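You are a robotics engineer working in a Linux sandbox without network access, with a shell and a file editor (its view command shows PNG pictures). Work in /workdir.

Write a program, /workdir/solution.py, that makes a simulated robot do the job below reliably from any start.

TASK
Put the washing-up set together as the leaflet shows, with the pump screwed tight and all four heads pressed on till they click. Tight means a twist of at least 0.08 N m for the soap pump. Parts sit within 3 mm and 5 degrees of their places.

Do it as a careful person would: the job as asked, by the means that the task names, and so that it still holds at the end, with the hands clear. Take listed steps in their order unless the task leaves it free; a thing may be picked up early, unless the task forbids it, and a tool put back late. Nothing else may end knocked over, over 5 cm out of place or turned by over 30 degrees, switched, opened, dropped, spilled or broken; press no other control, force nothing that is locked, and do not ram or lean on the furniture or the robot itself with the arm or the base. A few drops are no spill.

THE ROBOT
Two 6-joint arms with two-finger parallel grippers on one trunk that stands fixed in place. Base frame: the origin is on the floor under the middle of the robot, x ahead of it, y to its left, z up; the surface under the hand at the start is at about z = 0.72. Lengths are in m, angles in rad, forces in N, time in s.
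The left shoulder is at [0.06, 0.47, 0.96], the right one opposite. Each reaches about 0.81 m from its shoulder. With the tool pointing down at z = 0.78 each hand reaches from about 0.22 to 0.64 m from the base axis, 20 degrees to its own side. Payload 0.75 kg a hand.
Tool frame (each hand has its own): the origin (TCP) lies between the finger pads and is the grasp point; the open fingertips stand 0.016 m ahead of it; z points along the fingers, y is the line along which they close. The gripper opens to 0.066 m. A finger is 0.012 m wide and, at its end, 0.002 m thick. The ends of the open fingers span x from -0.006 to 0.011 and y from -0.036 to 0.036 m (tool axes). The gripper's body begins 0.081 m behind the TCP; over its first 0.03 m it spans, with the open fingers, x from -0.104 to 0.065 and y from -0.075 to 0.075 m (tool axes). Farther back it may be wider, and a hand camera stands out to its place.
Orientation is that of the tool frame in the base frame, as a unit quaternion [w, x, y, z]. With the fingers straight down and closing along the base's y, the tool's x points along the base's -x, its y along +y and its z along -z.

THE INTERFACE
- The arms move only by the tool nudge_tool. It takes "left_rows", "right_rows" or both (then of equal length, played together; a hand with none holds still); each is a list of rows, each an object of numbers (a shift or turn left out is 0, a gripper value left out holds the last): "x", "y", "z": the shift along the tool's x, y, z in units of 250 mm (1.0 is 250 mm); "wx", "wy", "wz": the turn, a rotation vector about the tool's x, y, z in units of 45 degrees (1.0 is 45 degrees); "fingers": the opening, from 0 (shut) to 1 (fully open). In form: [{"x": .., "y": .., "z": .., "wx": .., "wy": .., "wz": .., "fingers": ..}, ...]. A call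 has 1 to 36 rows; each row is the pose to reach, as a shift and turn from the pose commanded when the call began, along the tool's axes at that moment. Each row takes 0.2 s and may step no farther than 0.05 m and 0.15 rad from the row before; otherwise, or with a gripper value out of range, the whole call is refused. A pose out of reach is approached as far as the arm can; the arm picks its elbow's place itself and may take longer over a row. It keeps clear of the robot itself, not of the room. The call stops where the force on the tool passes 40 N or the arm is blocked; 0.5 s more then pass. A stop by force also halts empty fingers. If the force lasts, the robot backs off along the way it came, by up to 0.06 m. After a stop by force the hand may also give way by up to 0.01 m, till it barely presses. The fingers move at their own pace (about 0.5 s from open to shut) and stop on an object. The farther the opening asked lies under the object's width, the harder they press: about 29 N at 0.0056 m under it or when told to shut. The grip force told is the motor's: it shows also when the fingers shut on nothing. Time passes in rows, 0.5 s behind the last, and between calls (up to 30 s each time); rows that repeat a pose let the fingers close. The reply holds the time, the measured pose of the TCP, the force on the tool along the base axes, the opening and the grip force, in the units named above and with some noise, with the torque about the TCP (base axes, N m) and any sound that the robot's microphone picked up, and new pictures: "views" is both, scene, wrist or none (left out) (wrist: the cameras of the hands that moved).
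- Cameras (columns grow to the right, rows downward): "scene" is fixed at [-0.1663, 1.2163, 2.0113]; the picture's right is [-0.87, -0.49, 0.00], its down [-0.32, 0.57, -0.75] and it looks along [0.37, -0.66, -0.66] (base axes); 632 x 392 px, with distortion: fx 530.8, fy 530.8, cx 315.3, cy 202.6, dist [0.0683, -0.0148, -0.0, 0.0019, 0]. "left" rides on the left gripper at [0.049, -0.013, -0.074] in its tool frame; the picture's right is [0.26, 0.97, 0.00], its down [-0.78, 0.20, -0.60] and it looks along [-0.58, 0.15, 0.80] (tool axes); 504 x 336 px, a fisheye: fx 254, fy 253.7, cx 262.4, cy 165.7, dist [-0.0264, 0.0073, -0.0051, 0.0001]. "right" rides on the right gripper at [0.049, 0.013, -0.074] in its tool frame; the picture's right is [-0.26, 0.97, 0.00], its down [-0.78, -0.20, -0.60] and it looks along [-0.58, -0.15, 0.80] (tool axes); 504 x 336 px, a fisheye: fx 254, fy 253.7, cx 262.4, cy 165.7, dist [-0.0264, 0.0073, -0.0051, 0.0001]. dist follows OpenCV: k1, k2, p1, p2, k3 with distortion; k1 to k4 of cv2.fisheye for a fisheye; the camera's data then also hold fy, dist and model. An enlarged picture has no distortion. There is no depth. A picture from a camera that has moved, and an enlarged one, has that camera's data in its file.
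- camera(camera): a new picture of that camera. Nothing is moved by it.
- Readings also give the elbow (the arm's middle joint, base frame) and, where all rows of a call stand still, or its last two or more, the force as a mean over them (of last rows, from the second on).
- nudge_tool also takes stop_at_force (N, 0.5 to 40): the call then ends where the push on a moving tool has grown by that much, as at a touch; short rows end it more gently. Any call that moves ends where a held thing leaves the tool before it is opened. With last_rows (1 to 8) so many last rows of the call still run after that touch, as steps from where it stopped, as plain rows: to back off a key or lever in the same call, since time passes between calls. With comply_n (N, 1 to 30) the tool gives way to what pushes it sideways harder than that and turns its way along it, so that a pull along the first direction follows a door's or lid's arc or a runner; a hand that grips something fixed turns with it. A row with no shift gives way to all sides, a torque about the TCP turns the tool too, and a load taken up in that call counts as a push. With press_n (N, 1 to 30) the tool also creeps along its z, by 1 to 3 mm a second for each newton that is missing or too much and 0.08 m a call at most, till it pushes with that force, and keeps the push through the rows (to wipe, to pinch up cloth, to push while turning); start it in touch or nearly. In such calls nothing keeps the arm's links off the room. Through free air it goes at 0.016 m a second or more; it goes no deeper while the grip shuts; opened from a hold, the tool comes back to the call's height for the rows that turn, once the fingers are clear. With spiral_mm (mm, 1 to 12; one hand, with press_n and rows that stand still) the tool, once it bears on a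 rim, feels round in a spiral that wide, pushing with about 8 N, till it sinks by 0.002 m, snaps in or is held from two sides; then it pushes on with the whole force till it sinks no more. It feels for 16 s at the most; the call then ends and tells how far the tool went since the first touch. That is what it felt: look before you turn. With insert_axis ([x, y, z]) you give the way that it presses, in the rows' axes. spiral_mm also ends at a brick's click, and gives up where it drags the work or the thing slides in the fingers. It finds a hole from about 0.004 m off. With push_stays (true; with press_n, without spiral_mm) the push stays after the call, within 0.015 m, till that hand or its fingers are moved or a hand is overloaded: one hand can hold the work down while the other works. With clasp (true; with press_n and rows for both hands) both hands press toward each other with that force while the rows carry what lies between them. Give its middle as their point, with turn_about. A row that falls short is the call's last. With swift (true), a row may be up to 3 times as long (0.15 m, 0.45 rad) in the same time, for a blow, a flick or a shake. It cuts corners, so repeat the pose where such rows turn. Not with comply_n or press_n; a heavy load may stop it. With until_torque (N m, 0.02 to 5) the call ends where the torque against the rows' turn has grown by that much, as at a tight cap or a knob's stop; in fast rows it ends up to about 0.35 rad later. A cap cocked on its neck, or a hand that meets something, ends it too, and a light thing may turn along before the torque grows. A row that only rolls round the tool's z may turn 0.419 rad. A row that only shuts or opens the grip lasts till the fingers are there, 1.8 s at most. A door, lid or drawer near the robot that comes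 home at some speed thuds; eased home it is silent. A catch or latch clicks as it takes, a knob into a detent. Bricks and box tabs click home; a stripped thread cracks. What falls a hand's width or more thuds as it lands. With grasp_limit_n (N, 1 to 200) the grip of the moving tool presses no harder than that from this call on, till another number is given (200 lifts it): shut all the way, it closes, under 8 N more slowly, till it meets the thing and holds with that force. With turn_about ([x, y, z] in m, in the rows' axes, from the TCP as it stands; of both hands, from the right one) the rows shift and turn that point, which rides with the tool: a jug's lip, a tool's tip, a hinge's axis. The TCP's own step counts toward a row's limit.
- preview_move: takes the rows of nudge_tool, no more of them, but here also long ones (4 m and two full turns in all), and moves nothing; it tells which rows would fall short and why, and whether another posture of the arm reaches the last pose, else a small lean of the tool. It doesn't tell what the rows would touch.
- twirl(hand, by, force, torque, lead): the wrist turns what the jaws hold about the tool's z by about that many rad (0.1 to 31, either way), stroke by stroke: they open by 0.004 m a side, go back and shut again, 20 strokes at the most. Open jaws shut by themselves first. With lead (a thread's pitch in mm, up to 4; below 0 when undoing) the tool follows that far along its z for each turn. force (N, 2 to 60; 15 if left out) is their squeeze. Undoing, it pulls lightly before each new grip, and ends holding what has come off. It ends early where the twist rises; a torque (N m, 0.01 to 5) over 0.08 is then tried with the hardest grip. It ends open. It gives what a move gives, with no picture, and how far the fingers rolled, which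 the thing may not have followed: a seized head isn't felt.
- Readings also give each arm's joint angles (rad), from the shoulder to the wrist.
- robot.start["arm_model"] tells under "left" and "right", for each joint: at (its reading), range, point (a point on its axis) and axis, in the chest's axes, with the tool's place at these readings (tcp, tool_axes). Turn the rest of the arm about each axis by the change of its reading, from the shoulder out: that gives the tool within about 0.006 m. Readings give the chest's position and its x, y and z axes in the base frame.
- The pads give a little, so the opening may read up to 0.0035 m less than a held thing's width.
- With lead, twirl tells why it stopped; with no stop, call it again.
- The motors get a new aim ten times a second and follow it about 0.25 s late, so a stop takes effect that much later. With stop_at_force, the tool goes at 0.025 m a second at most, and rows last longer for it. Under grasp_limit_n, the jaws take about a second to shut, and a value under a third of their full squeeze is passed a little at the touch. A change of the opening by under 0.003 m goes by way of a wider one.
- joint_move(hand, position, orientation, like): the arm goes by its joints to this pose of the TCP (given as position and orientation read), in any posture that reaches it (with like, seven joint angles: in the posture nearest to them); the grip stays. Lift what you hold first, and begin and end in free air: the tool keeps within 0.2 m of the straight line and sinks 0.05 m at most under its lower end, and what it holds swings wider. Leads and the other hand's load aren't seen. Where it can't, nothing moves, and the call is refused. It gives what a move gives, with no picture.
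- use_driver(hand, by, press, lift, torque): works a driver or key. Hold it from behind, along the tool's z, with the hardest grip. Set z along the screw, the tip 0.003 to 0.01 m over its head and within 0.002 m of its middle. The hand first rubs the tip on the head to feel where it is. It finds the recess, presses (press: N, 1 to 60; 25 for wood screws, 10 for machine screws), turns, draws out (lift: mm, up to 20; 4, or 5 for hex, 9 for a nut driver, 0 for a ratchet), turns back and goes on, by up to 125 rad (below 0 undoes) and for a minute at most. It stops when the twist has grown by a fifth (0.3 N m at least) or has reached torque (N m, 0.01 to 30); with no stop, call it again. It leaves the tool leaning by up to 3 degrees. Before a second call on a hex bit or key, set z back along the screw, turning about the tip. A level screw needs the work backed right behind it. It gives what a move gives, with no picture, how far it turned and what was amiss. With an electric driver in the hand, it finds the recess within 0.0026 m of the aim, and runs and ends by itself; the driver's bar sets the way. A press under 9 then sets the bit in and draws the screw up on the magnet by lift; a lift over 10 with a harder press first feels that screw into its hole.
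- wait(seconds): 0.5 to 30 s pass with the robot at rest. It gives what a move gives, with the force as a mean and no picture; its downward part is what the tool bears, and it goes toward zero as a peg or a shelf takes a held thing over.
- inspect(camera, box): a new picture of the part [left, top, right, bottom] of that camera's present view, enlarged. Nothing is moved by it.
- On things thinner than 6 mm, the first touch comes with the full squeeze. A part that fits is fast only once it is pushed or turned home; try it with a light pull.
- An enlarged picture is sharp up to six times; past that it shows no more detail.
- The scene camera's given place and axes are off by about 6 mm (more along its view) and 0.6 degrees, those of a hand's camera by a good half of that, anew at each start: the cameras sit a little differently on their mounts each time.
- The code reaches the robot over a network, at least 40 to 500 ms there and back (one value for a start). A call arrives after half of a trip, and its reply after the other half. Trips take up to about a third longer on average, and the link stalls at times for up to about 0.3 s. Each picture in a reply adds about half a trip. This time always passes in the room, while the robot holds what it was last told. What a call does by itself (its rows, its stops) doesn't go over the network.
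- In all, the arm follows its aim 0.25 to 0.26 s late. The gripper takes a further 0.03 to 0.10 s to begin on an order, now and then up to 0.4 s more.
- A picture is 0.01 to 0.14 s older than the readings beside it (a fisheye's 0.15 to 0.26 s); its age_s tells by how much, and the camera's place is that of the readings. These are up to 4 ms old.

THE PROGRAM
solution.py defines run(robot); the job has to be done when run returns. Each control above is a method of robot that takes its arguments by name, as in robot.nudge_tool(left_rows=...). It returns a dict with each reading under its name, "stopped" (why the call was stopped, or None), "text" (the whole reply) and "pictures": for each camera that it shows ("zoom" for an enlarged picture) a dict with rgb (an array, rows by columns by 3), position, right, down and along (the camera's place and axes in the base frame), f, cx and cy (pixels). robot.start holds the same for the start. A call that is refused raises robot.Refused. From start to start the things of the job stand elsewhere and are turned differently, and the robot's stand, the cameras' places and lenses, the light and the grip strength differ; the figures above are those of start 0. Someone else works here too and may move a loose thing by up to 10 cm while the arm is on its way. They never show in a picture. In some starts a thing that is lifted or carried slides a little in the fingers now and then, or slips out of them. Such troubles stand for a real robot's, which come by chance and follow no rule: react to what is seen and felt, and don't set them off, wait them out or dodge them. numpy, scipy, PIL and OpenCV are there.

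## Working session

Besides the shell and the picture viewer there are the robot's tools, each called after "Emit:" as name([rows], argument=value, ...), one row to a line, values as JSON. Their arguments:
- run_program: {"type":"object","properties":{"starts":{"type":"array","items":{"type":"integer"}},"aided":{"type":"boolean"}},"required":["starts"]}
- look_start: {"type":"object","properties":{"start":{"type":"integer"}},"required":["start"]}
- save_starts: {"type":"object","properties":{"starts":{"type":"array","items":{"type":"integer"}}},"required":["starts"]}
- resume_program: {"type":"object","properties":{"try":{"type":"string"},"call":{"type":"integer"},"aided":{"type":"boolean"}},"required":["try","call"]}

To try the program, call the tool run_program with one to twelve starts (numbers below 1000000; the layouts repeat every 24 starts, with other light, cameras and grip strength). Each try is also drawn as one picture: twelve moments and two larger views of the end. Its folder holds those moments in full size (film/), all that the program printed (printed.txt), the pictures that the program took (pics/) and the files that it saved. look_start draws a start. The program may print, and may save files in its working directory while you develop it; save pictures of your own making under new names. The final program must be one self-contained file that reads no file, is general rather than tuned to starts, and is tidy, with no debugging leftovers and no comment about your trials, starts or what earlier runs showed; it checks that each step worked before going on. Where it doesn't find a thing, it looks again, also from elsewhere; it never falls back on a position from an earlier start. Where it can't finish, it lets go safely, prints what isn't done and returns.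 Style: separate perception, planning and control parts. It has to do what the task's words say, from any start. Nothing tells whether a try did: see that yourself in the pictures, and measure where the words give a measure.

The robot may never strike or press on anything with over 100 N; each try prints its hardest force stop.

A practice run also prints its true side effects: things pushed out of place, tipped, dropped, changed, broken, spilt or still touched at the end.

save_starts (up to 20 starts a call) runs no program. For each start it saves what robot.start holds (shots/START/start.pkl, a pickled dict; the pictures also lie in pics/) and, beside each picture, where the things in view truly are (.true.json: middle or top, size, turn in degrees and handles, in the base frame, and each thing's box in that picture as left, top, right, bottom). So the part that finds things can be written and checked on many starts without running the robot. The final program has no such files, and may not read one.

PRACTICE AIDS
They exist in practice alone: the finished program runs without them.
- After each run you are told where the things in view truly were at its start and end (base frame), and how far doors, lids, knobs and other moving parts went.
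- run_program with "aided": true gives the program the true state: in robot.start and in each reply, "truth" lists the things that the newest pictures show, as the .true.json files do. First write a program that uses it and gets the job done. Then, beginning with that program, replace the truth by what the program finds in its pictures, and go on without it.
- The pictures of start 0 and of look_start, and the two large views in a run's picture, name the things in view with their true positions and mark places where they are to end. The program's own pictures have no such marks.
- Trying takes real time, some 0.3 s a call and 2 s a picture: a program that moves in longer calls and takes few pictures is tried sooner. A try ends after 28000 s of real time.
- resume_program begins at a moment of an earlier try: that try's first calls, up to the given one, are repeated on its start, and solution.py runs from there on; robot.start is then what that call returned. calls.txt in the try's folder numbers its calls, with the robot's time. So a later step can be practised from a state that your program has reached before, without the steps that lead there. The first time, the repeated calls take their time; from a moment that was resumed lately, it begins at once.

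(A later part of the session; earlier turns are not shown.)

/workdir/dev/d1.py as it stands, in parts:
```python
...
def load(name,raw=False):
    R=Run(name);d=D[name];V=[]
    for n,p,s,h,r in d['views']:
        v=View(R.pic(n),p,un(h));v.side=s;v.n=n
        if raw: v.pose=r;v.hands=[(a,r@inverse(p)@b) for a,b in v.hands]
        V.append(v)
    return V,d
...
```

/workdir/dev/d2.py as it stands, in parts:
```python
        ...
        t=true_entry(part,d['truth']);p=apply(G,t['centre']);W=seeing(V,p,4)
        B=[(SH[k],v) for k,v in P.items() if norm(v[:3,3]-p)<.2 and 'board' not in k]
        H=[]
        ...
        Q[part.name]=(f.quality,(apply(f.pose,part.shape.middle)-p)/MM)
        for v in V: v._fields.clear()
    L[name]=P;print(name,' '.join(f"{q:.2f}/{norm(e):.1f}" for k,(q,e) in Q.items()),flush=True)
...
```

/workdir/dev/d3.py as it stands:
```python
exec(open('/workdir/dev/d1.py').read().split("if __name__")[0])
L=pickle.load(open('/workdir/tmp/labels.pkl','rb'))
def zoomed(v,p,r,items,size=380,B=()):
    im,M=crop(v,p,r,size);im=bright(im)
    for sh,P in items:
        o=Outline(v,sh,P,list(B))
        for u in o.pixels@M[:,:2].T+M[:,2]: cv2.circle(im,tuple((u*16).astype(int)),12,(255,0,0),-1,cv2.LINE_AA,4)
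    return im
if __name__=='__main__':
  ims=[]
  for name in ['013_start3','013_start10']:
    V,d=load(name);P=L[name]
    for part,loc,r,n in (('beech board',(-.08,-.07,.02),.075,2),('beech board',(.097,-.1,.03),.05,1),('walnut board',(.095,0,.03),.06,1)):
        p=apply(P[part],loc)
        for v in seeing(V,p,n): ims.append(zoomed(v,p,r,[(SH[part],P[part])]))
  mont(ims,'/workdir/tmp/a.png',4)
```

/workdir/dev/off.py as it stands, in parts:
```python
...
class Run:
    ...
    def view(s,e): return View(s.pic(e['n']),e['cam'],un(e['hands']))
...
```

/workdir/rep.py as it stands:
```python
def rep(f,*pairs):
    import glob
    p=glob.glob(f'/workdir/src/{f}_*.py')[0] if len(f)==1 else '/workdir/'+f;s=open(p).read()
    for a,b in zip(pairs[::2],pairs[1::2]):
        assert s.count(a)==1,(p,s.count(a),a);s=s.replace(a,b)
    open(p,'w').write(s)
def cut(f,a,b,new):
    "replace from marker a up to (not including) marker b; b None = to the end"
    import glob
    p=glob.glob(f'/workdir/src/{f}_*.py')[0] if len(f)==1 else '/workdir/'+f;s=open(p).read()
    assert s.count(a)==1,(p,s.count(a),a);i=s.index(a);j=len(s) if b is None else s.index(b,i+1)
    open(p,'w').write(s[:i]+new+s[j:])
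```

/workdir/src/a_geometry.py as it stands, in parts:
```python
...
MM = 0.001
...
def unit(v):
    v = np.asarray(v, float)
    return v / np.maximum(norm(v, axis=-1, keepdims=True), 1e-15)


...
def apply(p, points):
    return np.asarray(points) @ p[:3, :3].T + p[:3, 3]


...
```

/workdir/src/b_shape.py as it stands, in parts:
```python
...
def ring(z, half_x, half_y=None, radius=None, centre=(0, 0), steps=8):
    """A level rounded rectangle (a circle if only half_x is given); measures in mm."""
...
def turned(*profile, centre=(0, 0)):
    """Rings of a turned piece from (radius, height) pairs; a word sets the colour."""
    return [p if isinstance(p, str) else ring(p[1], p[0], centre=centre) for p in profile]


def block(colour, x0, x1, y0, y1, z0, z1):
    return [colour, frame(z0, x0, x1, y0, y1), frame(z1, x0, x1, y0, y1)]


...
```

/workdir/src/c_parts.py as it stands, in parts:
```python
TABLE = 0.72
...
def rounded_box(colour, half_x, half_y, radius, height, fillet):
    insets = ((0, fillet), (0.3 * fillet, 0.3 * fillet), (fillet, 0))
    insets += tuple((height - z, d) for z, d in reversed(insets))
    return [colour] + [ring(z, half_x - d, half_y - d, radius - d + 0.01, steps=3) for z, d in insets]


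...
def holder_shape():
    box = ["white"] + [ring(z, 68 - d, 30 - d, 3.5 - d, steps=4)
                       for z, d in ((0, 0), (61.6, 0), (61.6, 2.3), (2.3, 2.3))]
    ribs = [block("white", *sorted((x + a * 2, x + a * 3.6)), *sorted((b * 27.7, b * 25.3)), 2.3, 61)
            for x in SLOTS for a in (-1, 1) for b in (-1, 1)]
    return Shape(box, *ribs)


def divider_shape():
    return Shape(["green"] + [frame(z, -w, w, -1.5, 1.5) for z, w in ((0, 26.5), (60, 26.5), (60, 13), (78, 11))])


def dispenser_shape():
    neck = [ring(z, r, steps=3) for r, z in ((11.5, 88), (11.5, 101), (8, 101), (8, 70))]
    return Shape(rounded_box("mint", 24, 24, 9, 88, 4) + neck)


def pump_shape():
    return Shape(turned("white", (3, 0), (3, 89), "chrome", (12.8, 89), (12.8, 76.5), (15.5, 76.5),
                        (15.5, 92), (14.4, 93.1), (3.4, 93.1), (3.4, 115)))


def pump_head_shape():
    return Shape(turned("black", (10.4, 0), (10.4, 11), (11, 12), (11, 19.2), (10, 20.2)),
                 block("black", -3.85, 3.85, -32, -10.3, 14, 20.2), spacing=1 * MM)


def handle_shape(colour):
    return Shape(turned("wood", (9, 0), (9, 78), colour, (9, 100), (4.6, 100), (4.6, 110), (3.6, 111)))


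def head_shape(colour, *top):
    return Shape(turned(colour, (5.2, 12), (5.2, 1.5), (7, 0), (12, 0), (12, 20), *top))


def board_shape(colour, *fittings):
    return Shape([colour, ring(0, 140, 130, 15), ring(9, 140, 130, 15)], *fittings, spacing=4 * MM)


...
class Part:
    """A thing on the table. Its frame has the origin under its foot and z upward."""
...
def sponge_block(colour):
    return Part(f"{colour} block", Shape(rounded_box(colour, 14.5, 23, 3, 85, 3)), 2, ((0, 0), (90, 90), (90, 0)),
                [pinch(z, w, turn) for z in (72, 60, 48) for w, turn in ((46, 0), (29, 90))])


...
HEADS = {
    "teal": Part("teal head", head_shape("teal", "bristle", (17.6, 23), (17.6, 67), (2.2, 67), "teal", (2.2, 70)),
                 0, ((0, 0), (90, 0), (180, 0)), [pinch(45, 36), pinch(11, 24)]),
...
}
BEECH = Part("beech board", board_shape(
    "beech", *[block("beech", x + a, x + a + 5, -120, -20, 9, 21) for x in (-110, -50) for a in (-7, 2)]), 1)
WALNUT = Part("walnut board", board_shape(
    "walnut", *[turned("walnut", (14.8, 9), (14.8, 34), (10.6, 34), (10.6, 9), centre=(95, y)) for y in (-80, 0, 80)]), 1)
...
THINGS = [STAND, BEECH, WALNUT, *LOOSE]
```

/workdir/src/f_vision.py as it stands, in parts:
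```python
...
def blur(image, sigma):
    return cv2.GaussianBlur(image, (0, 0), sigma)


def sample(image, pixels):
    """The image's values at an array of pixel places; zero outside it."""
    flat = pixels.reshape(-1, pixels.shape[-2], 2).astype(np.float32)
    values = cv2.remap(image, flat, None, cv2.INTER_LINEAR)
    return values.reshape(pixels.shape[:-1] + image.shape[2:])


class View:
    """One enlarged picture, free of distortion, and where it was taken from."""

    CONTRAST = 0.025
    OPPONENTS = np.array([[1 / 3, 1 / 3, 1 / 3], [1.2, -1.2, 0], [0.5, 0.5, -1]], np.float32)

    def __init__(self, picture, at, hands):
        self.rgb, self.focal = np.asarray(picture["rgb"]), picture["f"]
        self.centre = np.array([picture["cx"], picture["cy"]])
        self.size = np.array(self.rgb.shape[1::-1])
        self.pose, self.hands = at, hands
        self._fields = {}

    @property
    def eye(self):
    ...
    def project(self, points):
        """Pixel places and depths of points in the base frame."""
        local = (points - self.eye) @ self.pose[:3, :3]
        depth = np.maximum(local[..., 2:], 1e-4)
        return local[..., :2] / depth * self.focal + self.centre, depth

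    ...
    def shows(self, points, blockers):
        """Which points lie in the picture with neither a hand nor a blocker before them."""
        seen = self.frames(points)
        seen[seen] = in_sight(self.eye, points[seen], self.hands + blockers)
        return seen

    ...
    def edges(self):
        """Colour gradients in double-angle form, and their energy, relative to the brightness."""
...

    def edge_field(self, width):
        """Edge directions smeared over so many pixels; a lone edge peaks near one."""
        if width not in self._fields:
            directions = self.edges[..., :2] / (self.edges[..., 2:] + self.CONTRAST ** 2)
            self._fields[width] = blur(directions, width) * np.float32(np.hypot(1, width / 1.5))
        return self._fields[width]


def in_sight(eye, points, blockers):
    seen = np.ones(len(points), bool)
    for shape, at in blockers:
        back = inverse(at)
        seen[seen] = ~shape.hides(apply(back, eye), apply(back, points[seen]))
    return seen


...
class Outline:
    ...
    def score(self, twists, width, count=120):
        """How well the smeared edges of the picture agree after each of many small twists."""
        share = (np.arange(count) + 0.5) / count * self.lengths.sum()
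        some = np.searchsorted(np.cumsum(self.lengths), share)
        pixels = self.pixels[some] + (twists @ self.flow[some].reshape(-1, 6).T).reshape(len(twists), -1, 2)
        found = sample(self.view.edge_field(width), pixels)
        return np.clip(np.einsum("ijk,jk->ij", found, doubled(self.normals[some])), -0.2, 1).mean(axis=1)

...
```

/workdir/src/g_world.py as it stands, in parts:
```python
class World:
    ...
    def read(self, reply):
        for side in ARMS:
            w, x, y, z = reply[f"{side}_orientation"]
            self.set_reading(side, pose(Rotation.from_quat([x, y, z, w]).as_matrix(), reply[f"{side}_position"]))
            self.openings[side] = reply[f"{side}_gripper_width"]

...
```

View /workdir/tmp/a.png

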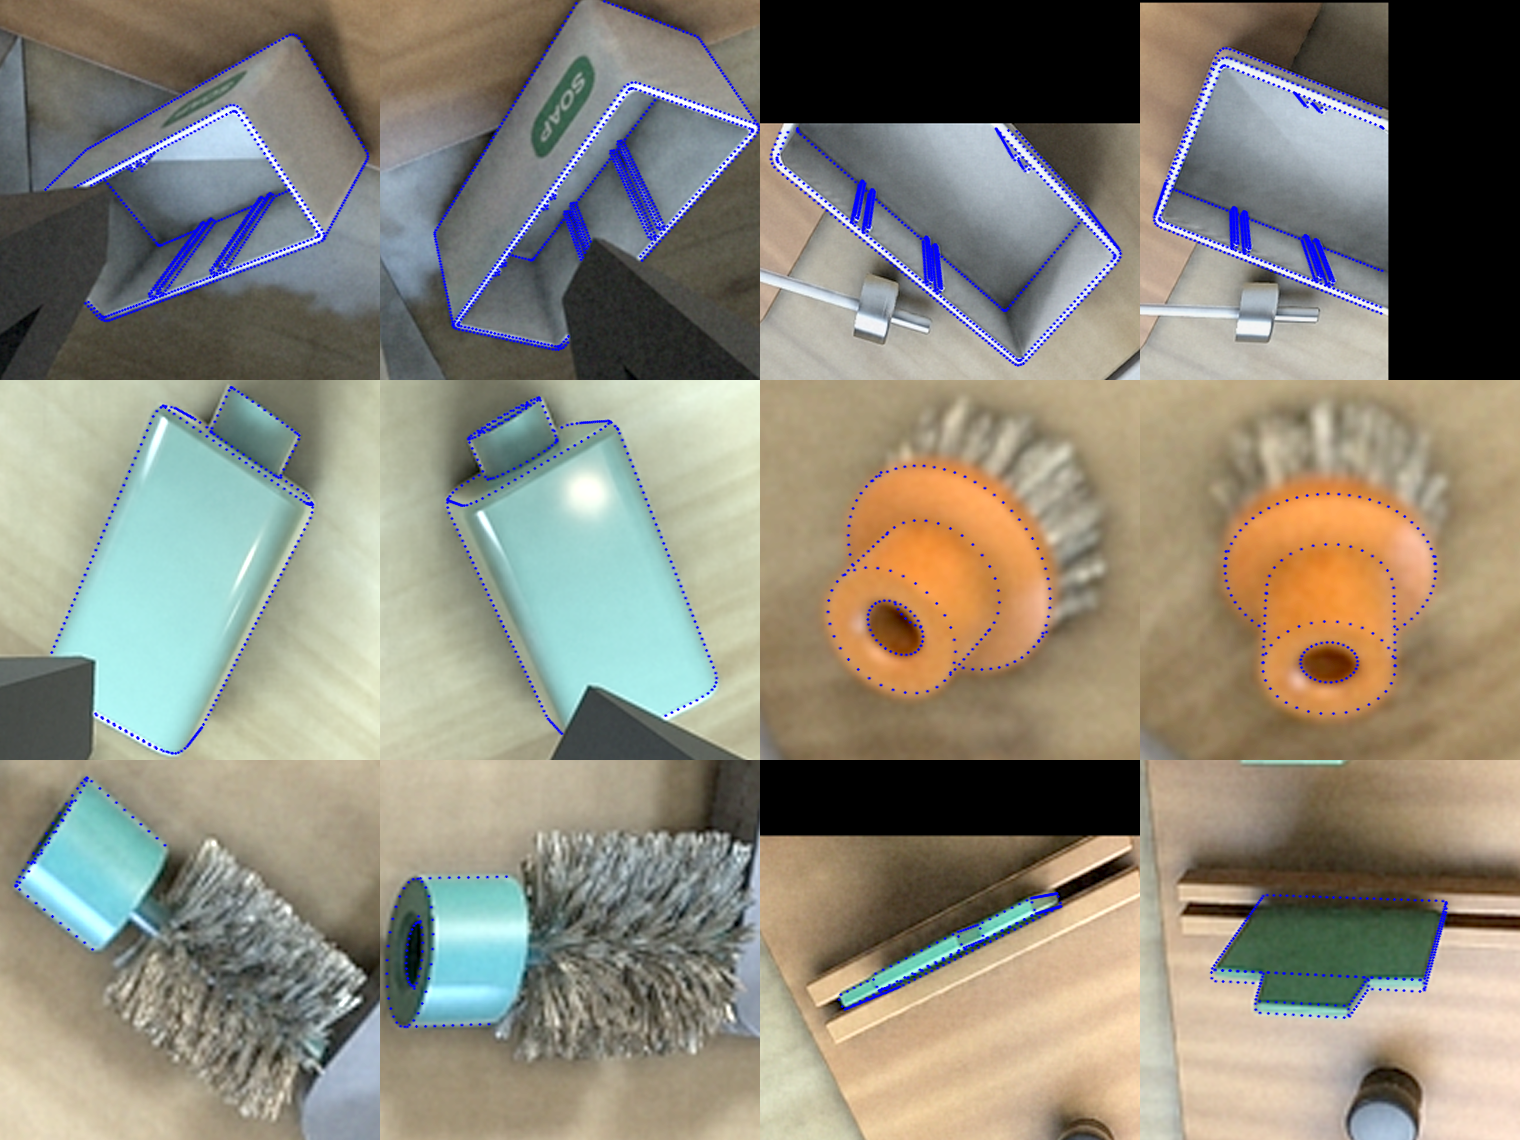

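```bash
cd /workdir && python - <<'EOF'
from rep import *
rep('c','''BEECH = Part("beech board", board_shape(
    "beech", *[block("beech", x + a, x + a + 5, -120, -20, 9, 21) for x in (-110, -50) for a in (-7, 2)]), 1)''',
'''BEECH = Part("beech board", board_shape(
    "beech", *[block("beech", x + a, x + a + 6, -120, -20, 9, 20.5) for x in (-105, -45) for a in (-8.1, 2.1)],
    turned("beech", (10.9, 9), (10.9, 59), (3.7, 59), (3.7, 9), centre=(100, -95))), 1)''',
'((0, 26.5), (60, 26.5), (60, 13), (78, 11))','((0, 26.4), (59, 26.4), (59, 12.8), (78, 11))',
'((11.5, 88), (11.5, 101), (8, 101), (8, 70))','((11.9, 88), (11.9, 101), (8.2, 101), (8.2, 70))',
'rounded_box("mint", 24, 24, 9, 88, 4)','rounded_box("mint", 23.9, 23.9, 8.4, 88, 2.4)',
'''(3, 0), (3, 89), "chrome", (12.8, 89), (12.8, 76.5), (15.5, 76.5),
                        (15.5, 92), (14.4, 93.1), (3.4, 93.1), (3.4, 115))''','''(3, 0), (3, 89), "chrome", (12.9, 89), (12.9, 76), (15.3, 76),
                        (15.3, 92.2), (14.2, 93.3), (3.4, 93.3), (3.4, 115))''',
'(10.4, 0), (10.4, 11), (11, 12), (11, 19.2), (10, 20.2)','(10.1, 0), (10.1, 11), (11, 12), (11, 19), (10, 20)','-3.85, 3.85, -32, -10.3, 14, 20.2','-3.7, 3.7, -31.8, -10.3, 14, 20',
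'(4.6, 100), (4.6, 110), (3.6, 111)','(4.9, 100), (4.9, 110), (3.9, 111)',
'ring(z, 68 - d, 30 - d, 3.5 - d, steps=4)','ring(z, 68 - d, 30 - d, 4 - d, steps=4)','((0, 0), (61.6, 0), (61.6, 2.3), (2.3, 2.3))','((0, 0), (61.6, 0), (61.6, 2.5), (2.5, 2.5))','(b * 27.7, b * 25.3)), 2.3, 61','(b * 27.5, b * 25.3)), 2.5, 61',
'rounded_box(colour, 14.5, 23, 3, 85, 3)','rounded_box(colour, 14.4, 22.9, 3, 85, 2.4)',
'head_shape("teal", "bristle", (17.6, 23), (17.6, 67)','head_shape("teal", (2, 20), (2, 25), "bristle", (17.6, 25), (17.6, 67)')
EOF
sed -i "s/ and 'board' not in k//" dev/d2.py; python dev/d2.py | tail -4
cat > dev/d5.py <<'EOF'
"labelled pixel features"
exec(open('/workdir/dev/d3.py').read().split("\nif __name__")[0])
def feats(v):
    im=np.log(cv2.resize(blur(v.rgb.astype(np.float32),1),None,fx=.5,fy=.5,interpolation=cv2.INTER_AREA)+4)
    e=cv2.resize(blur(v.edges,3),None,fx=.5,fy=.5,interpolation=cv2.INTER_AREA)
    rough=.5*np.log(np.maximum(e[...,2]-np.hypot(e[...,0],e[...,1]),1e-8))
    return np.dstack([im[...,0]-im[...,1],im[...,2]-im[...,1],im.mean(2),rough])
F=[]
for k,name in enumerate(D):
    V,d=load(name);P=L[name];mid=(P['beech board']+P['walnut board'])[:3,3]/2
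    X,Y=np.meshgrid(np.arange(.22,mid[0]+.3,.012),np.arange(-.58,.58,.012)+mid[1]);T=np.stack([X,Y,X*0+TABLE],-1).reshape(-1,3);T=T[(T[:,0]<mid[0]+.12)|(abs(T[:,1]-mid[1])>.26)]
    for v in V:
        f=feats(v);B=[(SH[a],b) for a,b in P.items()]
        for part in THINGS+[None]:
            if part is None: pts=T;col=np.array(['table']*len(T))
            else:
                p,nn,col=part.spots;pts=apply(P[part.name],p);ok=np.sum(nn@P[part.name][:3,:3].T*unit(v.eye-pts),1)>.35;pts,col=pts[ok],col[ok]
            ok=v.shows(pts,B)
            if ok.sum()<1: continue
            x=sample(f,(v.project(pts[ok])[0]+.5)/2-.5)
            F.append((np.full(len(x),k*2+(v.side=='left')),col[ok],x,np.full(len(x),part.name if part else 'table'),pts[ok]))
        del v.edges
pickle.dump([np.concatenate(a) for a in zip(*F)],open('/workdir/tmp/feats.pkl','wb'))
EOF
python dev/d5.py; python - <<'EOF'
import pickle,numpy as np,cv2
np.set_printoptions(precision=2,suppress=True,linewidth=200)
g,c,x,p,pts=pickle.load(open('/workdir/tmp/feats.pkl','rb'))
for ref in ('table','stone'):
    print(ref,np.std([np.median(x[(g==k)&(c==ref)],0) for k in range(26)],0),np.mean([np.median(x[(g==k)&(c==ref)],0) for k in range(26)],0))
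for k in np.unique(c):
    s=[]
    for ref in (None,'table','stone'):
        m=np.array([np.median(x[(g==j)&(c==k)],0)-(0 if ref is None else np.median(x[(g==j)&(c==ref)],0)) for j in range(26) if ((g==j)&(c==k)).sum()>30]);s.append(m.std(0))
    print(f'{k:8s}',(c==k).sum(),np.median(x[c==k],0),'sd',x[c==k].std(0),'between',*s)
im=np.full((900,1000,3),255,np.uint8)
COL=dict(table=(120,200,220),beech=(60,140,220),walnut=(40,60,110),stone=(180,140,140),white=(200,200,200),mint=(170,220,120),green=(0,120,0),blue=(255,60,0),pink=(200,120,255),yellow=(0,220,220),teal=(160,160,0),orange=(0,100,255),purple=(180,0,140),wood=(0,160,160),black=(0,0,0),chrome=(0,0,255),bristle=(0,255,0))
for k,col in COL.items():
    y=x[c==k];y=y[np.random.permutation(len(y))[:1200]]
    for a in y: cv2.circle(im,(int(520+a[0]*500),int(450-a[1]*500)),1,col,-1)
for k,col in COL.items():
    a=np.median(x[c==k],0);cv2.putText(im,k,(int(520+a[0]*500),int(450-a[1]*500)),0,.5,(0,0,0),1)
cv2.imwrite('/workdir/tmp/a.png',im)
EOF
```

```text
013_start18 0.69/1.3 0.51/3.6 0.74/1.0 0.76/0.6 0.84/2.1 0.78/1.0 0.83/1.0 0.89/0.5 0.88/0.7 0.88/0.8 0.91/0.6 0.74/0.7 0.77/0.4 0.69/1.9
-0.5590958144630652
013_start19 0.77/1.1 0.68/2.0 0.73/1.9 0.76/1.3 0.72/0.9 0.81/0.7 0.84/1.0 0.84/0.2 0.88/0.9 0.79/0.6 0.92/2.2 0.92/1.0 0.73/1.3 0.71/1.0
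['holder', 'divider 1', 'divider 2', 'dispenser', 'blue block', 'pink block', 'teal handle', 'orange handle', 'purple handle', 'teal head', 'orange head', 'purple head', 'pump head', 'pump']
table [0.05 0.05 0.25 0.3 ] [ 0.07 -0.23  4.52 -4.76]
stone [0.03 0.03 0.17 0.25] [-0.13  0.12  4.53 -4.51]
beech    9891 [ 0.21 -0.33  4.49 -4.56] sd [0.09 0.15 0.49 0.78] between [0.04 0.07 0.27 0.53] [0.03 0.04 0.21 0.41] [0.03 0.06 0.21 0.6 ]
black    8920 [-0.03  0.    3.73 -2.86] sd [0.13 0.17 0.54 0.66] between [0.08 0.1  0.21 0.4 ] [0.07 0.07 0.27 0.45] [0.07 0.08 0.18 0.52]
blue     4114 [-0.55  0.34  4.64 -4.21] sd [0.12 0.1  0.51 0.59] between [0.04 0.07 0.44 0.27] [0.04 0.06 0.3  0.28] [0.06 0.07 0.45 0.39]
bristle  7825 [ 0.02 -0.13  3.77 -2.67] sd [0.13 0.12 0.43 0.32] between [0.07 0.06 0.3  0.16] [0.06 0.04 0.21 0.26] [0.06 0.05 0.3  0.19]
chrome   3453 [ 0.03 -0.07  4.36 -2.79] sd [0.09 0.12 0.44 0.67] between [0.06 0.05 0.25 0.28] [0.04 0.05 0.25 0.4 ] [0.05 0.05 0.24 0.46]
green    10150 [-0.49 -0.37  3.8  -3.77] sd [0.19 0.09 0.34 0.82] between [0.11 0.06 0.17 0.3 ] [0.08 0.05 0.27 0.26] [0.1  0.05 0.15 0.38]
mint     4238 [-0.24 -0.09  4.41 -4.25] sd [0.13 0.11 0.49 0.87] between [0.08 0.07 0.35 0.43] [0.07 0.08 0.28 0.36] [0.07 0.08 0.32 0.46]
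orange   2185 [ 0.54 -0.77  3.78 -2.91] sd [0.14 0.29 0.44 0.52] between [0.06 0.07 0.23 0.11] [0.04 0.05 0.24 0.25] [0.04 0.06 0.26 0.21]
pink     4731 [ 0.38  0.13  4.48 -4.28] sd [0.11 0.1  0.52 0.57] between [0.09 0.08 0.44 0.35] [0.08 0.07 0.39 0.26] [0.09 0.07 0.41 0.38]
purple   1940 [ 0.3   0.38  3.92 -2.94] sd [0.13 0.17 0.38 0.57] between [0.05 0.06 0.16 0.17] [0.05 0.07 0.22 0.31] [0.05 0.07 0.23 0.23]
stone    10286 [-0.13  0.12  4.47 -4.47] sd [0.06 0.07 0.44 0.79] between [0.03 0.03 0.17 0.25] [0.03 0.03 0.26 0.26] [0. 0. 0. 0.]
table    148805 [ 0.07 -0.22  4.49 -4.73] sd [0.08 0.1  0.41 0.54] between [0.05 0.05 0.25 0.3 ] [0. 0. 0. 0.] [0.03 0.03 0.26 0.26]
teal     2238 [-0.61 -0.07  3.82 -2.87] sd [0.21 0.09 0.4  0.46] between [0.07 0.05 0.18 0.14] [0.06 0.04 0.15 0.28] [0.07 0.05 0.25 0.24]
walnut   9931 [ 0.19 -0.2   3.88 -4.42] sd [0.11 0.14 0.36 0.56] between [0.06 0.08 0.2  0.37] [0.06 0.08 0.27 0.27] [0.06 0.08 0.13 0.26]
white    6923 [-0.05  0.01  4.65 -4.18] sd [0.09 0.08 0.4  0.82] between [0.04 0.05 0.2  0.36] [0.04 0.03 0.25 0.29] [0.04 0.04 0.22 0.42]
wood     6215 [ 0.29 -0.57  3.84 -3.26] sd [0.06 0.11 0.41 0.6 ] between [0.05 0.06 0.17 0.18] [0.05 0.05 0.2  0.22] [0.05 0.05 0.22 0.21]
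yellow   4272 [ 0.11 -0.7   4.36 -3.86] sd [0.08 0.13 0.35 0.54] between [0.07 0.08 0.19 0.19] [0.07 0.07 0.2  0.32] [0.07 0.07 0.21 0.24]
```

View /workdir/tmp/a.png

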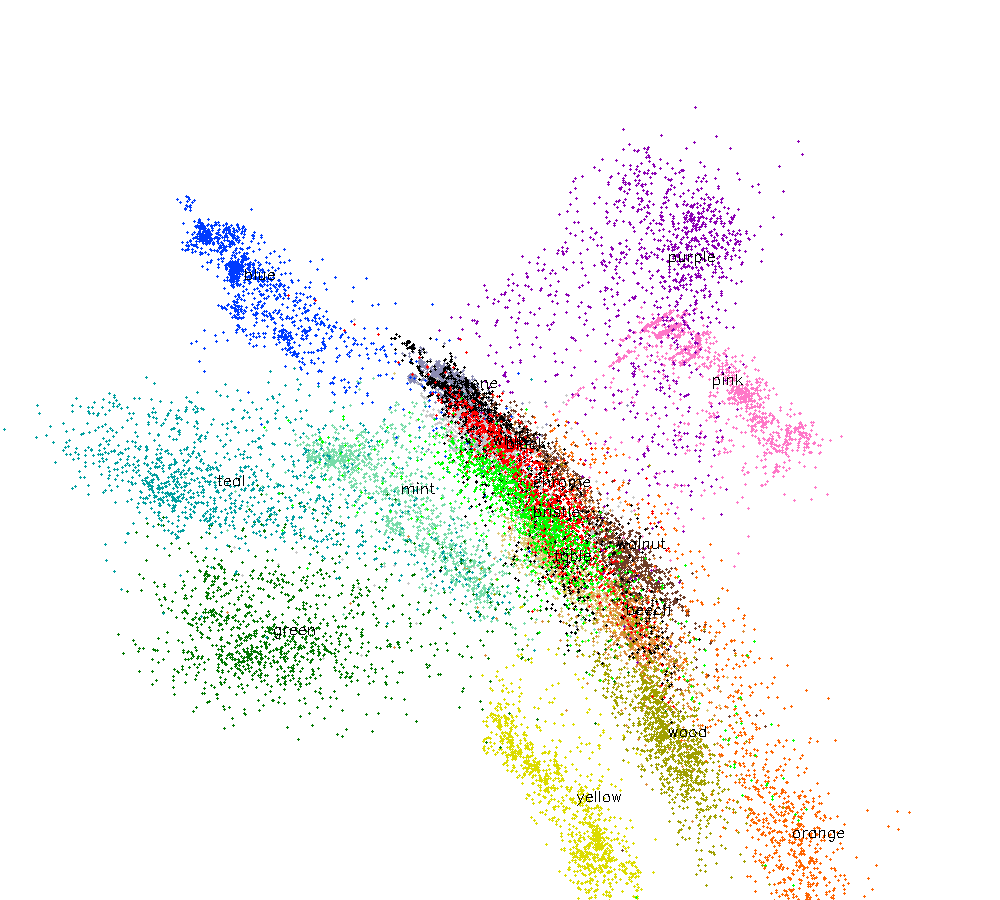

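```bash
cd /workdir && python - <<'EOF'
from rep import *
cut('f','def sample(image','class View','''def sample(image, pixels, shrunk=1):
    """The values at an array of pixel places, in an image shrunk so many times; zero outside it."""
    flat = ((pixels.reshape(-1, pixels.shape[-2], 2) + 0.5) / shrunk - 0.5).astype(np.float32)
    values = cv2.remap(image, np.clip(flat, -2, 9999), None, cv2.INTER_LINEAR)
    return values.reshape(pixels.shape[:-1] + image.shape[2:])


def shrink(image, times):
    return image if times == 1 else cv2.resize(image, None, fx=1 / times, fy=1 / times, interpolation=cv2.INTER_AREA)


''')
cut('f','    def edge_field','def in_sight','''    def edges_at(self, pixels, width):
        """Edge directions smeared over so many pixels; a lone edge peaks near one."""
        shrunk = width / 1.5
        if width not in self._maps:
            directions = shrink(self.edges[..., :2] / (self.edges[..., 2:] + self.CONTRAST ** 2), shrunk)
            self._maps[width] = blur(directions, 1.5) * np.float32(np.hypot(1, shrunk))
        return sample(self._maps[width], pixels, shrunk)

    @cached_property
    def looks(self):
        """Warmth, tint, brightness against the surroundings and roughness, at a third of the size."""
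        logs = np.log(shrink(self.rgb.astype(np.float32), 3) + 4)
        warmth, tint, light = cv2.split(cv2.transform(logs, self.HUES))
        xx, xy, energy = cv2.split(blur(shrink(self.edges, 3), 1))
        return np.dstack([warmth, tint, light - blur(light, 14), np.log(np.maximum(energy - np.hypot(xx, xy), 1e-8)) / 2])

    def _density(self, colour):
        mean, deviation = np.array(LOOKS[colour], np.float32)
        return (1 + np.sum(((self.looks - mean) / deviation) ** 2, axis=2) / 8) ** -6 / deviation.prod()

    def likeness(self, colour):
        """For each pixel the chance that it shows this colour rather than the table or a board."""
        if colour not in self._maps:
            ground = sum(weight * self._density(wood) for wood, weight in GROUND.items() if wood != colour) + 15
            self._maps[colour] = 1 - ground / (ground + self._density(colour))
        return self._maps[colour]

    def uncovered(self, blockers):
        """A map that is one where neither a hand nor a blocker shows, at a third of the size."""
        mask = np.ones(self.looks.shape[:2], np.float32)
        for shape, at in self.hands + blockers:
            pixels, depth = self.project(apply(at, shape.corners))
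            pixels = pixels[depth[:, 0] > 10 * MM]
            if len(pixels) > 2:
                cv2.fillConvexPoly(mask, cv2.convexHull((pixels / 3).astype(np.int32)), 0)
        return cv2.erode(mask, np.ones((3, 3)))

    def free_memory(self):
        self._maps.clear()
        vars(self).pop("edges", None)


''')
rep('f','self._fields = {}','self._maps = {}','sample(self.view.edge_field(width), pixels)','self.view.edges_at(pixels, width)',
'''[0.5, 0.5, -1]], np.float32)
''','''[0.5, 0.5, -1]], np.float32)
    HUES = np.array([[0.58, 0.23, -0.81], [0.81, -1.39, 0.58], [1 / 3, 1 / 3, 1 / 3]], np.float32)
''')
cut('dev/d5.py','def feats','F=[]','')
rep('dev/d5.py','f=feats(v)','f=v.looks','sample(f,(v.project(pts[ok])[0]+.5)/2-.5)','sample(f,v.project(pts[ok])[0],3)')
rep('dev/d2.py','v._fields.clear()','v.free_memory()')
rep('c','"white", (3, 0), (3, 89)','"tube", (3, 0), (3, 89)')
EOF
python dev/d5.py; python - <<'EOF'
import pickle,numpy as np,cv2
g,c,x,p,pts=pickle.load(open('/workdir/tmp/feats.pkl','rb'))
for k in np.unique(c):
    y=x[c==k];lo,hi=np.percentile(y,[12,88],axis=0);m=(lo+hi)/2;s=(hi-lo)/2.35
    print(f'    "{k}": (({m[0]:.2f}, {m[1]:.2f}, {m[2]:.1f}, {m[3]:.1f}), ({s[0]:.2f}, {s[1]:.3f}, {s[2]:.2f}, {s[3]:.1f})),')
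EOF
```

```text
    "beech": ((0.31, -0.01, -0.0, -4.4), (0.17, 0.039, 0.33, 0.8)),
    "black": ((0.06, -0.03, -0.6, -3.1), (0.22, 0.039, 0.53, 0.7)),
    "blue": ((-0.56, -0.23, -0.0, -3.9), (0.13, 0.043, 0.36, 0.6)),
    "bristle": ((0.13, -0.06, -0.1, -2.7), (0.13, 0.044, 0.37, 0.3)),
    "chrome": ((0.09, -0.03, 0.0, -2.9), (0.14, 0.031, 0.39, 0.6)),
    "green": ((0.03, -0.55, -0.3, -3.5), (0.12, 0.149, 0.30, 0.8)),
    "mint": ((-0.03, -0.25, 0.1, -4.0), (0.16, 0.063, 0.39, 0.9)),
    "orange": ((0.84, -0.00, -0.1, -2.8), (0.30, 0.080, 0.37, 0.5)),
    "pink": ((0.13, 0.38, 0.1, -4.0), (0.14, 0.057, 0.41, 0.6)),
    "purple": ((-0.10, 0.39, -0.1, -2.9), (0.14, 0.157, 0.40, 0.5)),
    "stone": ((-0.14, -0.04, -0.0, -4.2), (0.07, 0.021, 0.36, 0.8)),
    "table": ((0.24, -0.07, 0.1, -4.7), (0.11, 0.027, 0.16, 0.5)),
    "teal": ((-0.26, -0.48, -0.1, -2.9), (0.17, 0.151, 0.36, 0.4)),
    "tube": ((-0.06, -0.03, 0.5, -3.6), (0.06, 0.025, 0.25, 1.0)),
    "walnut": ((0.19, 0.04, 0.0, -4.3), (0.18, 0.029, 0.18, 0.5)),
    "white": ((0.02, -0.04, 0.1, -4.0), (0.11, 0.037, 0.32, 0.8)),
    "wood": ((0.63, -0.09, -0.0, -3.3), (0.11, 0.040, 0.39, 0.6)),
    "yellow": ((0.61, -0.33, 0.2, -3.8), (0.15, 0.038, 0.34, 0.6)),
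```

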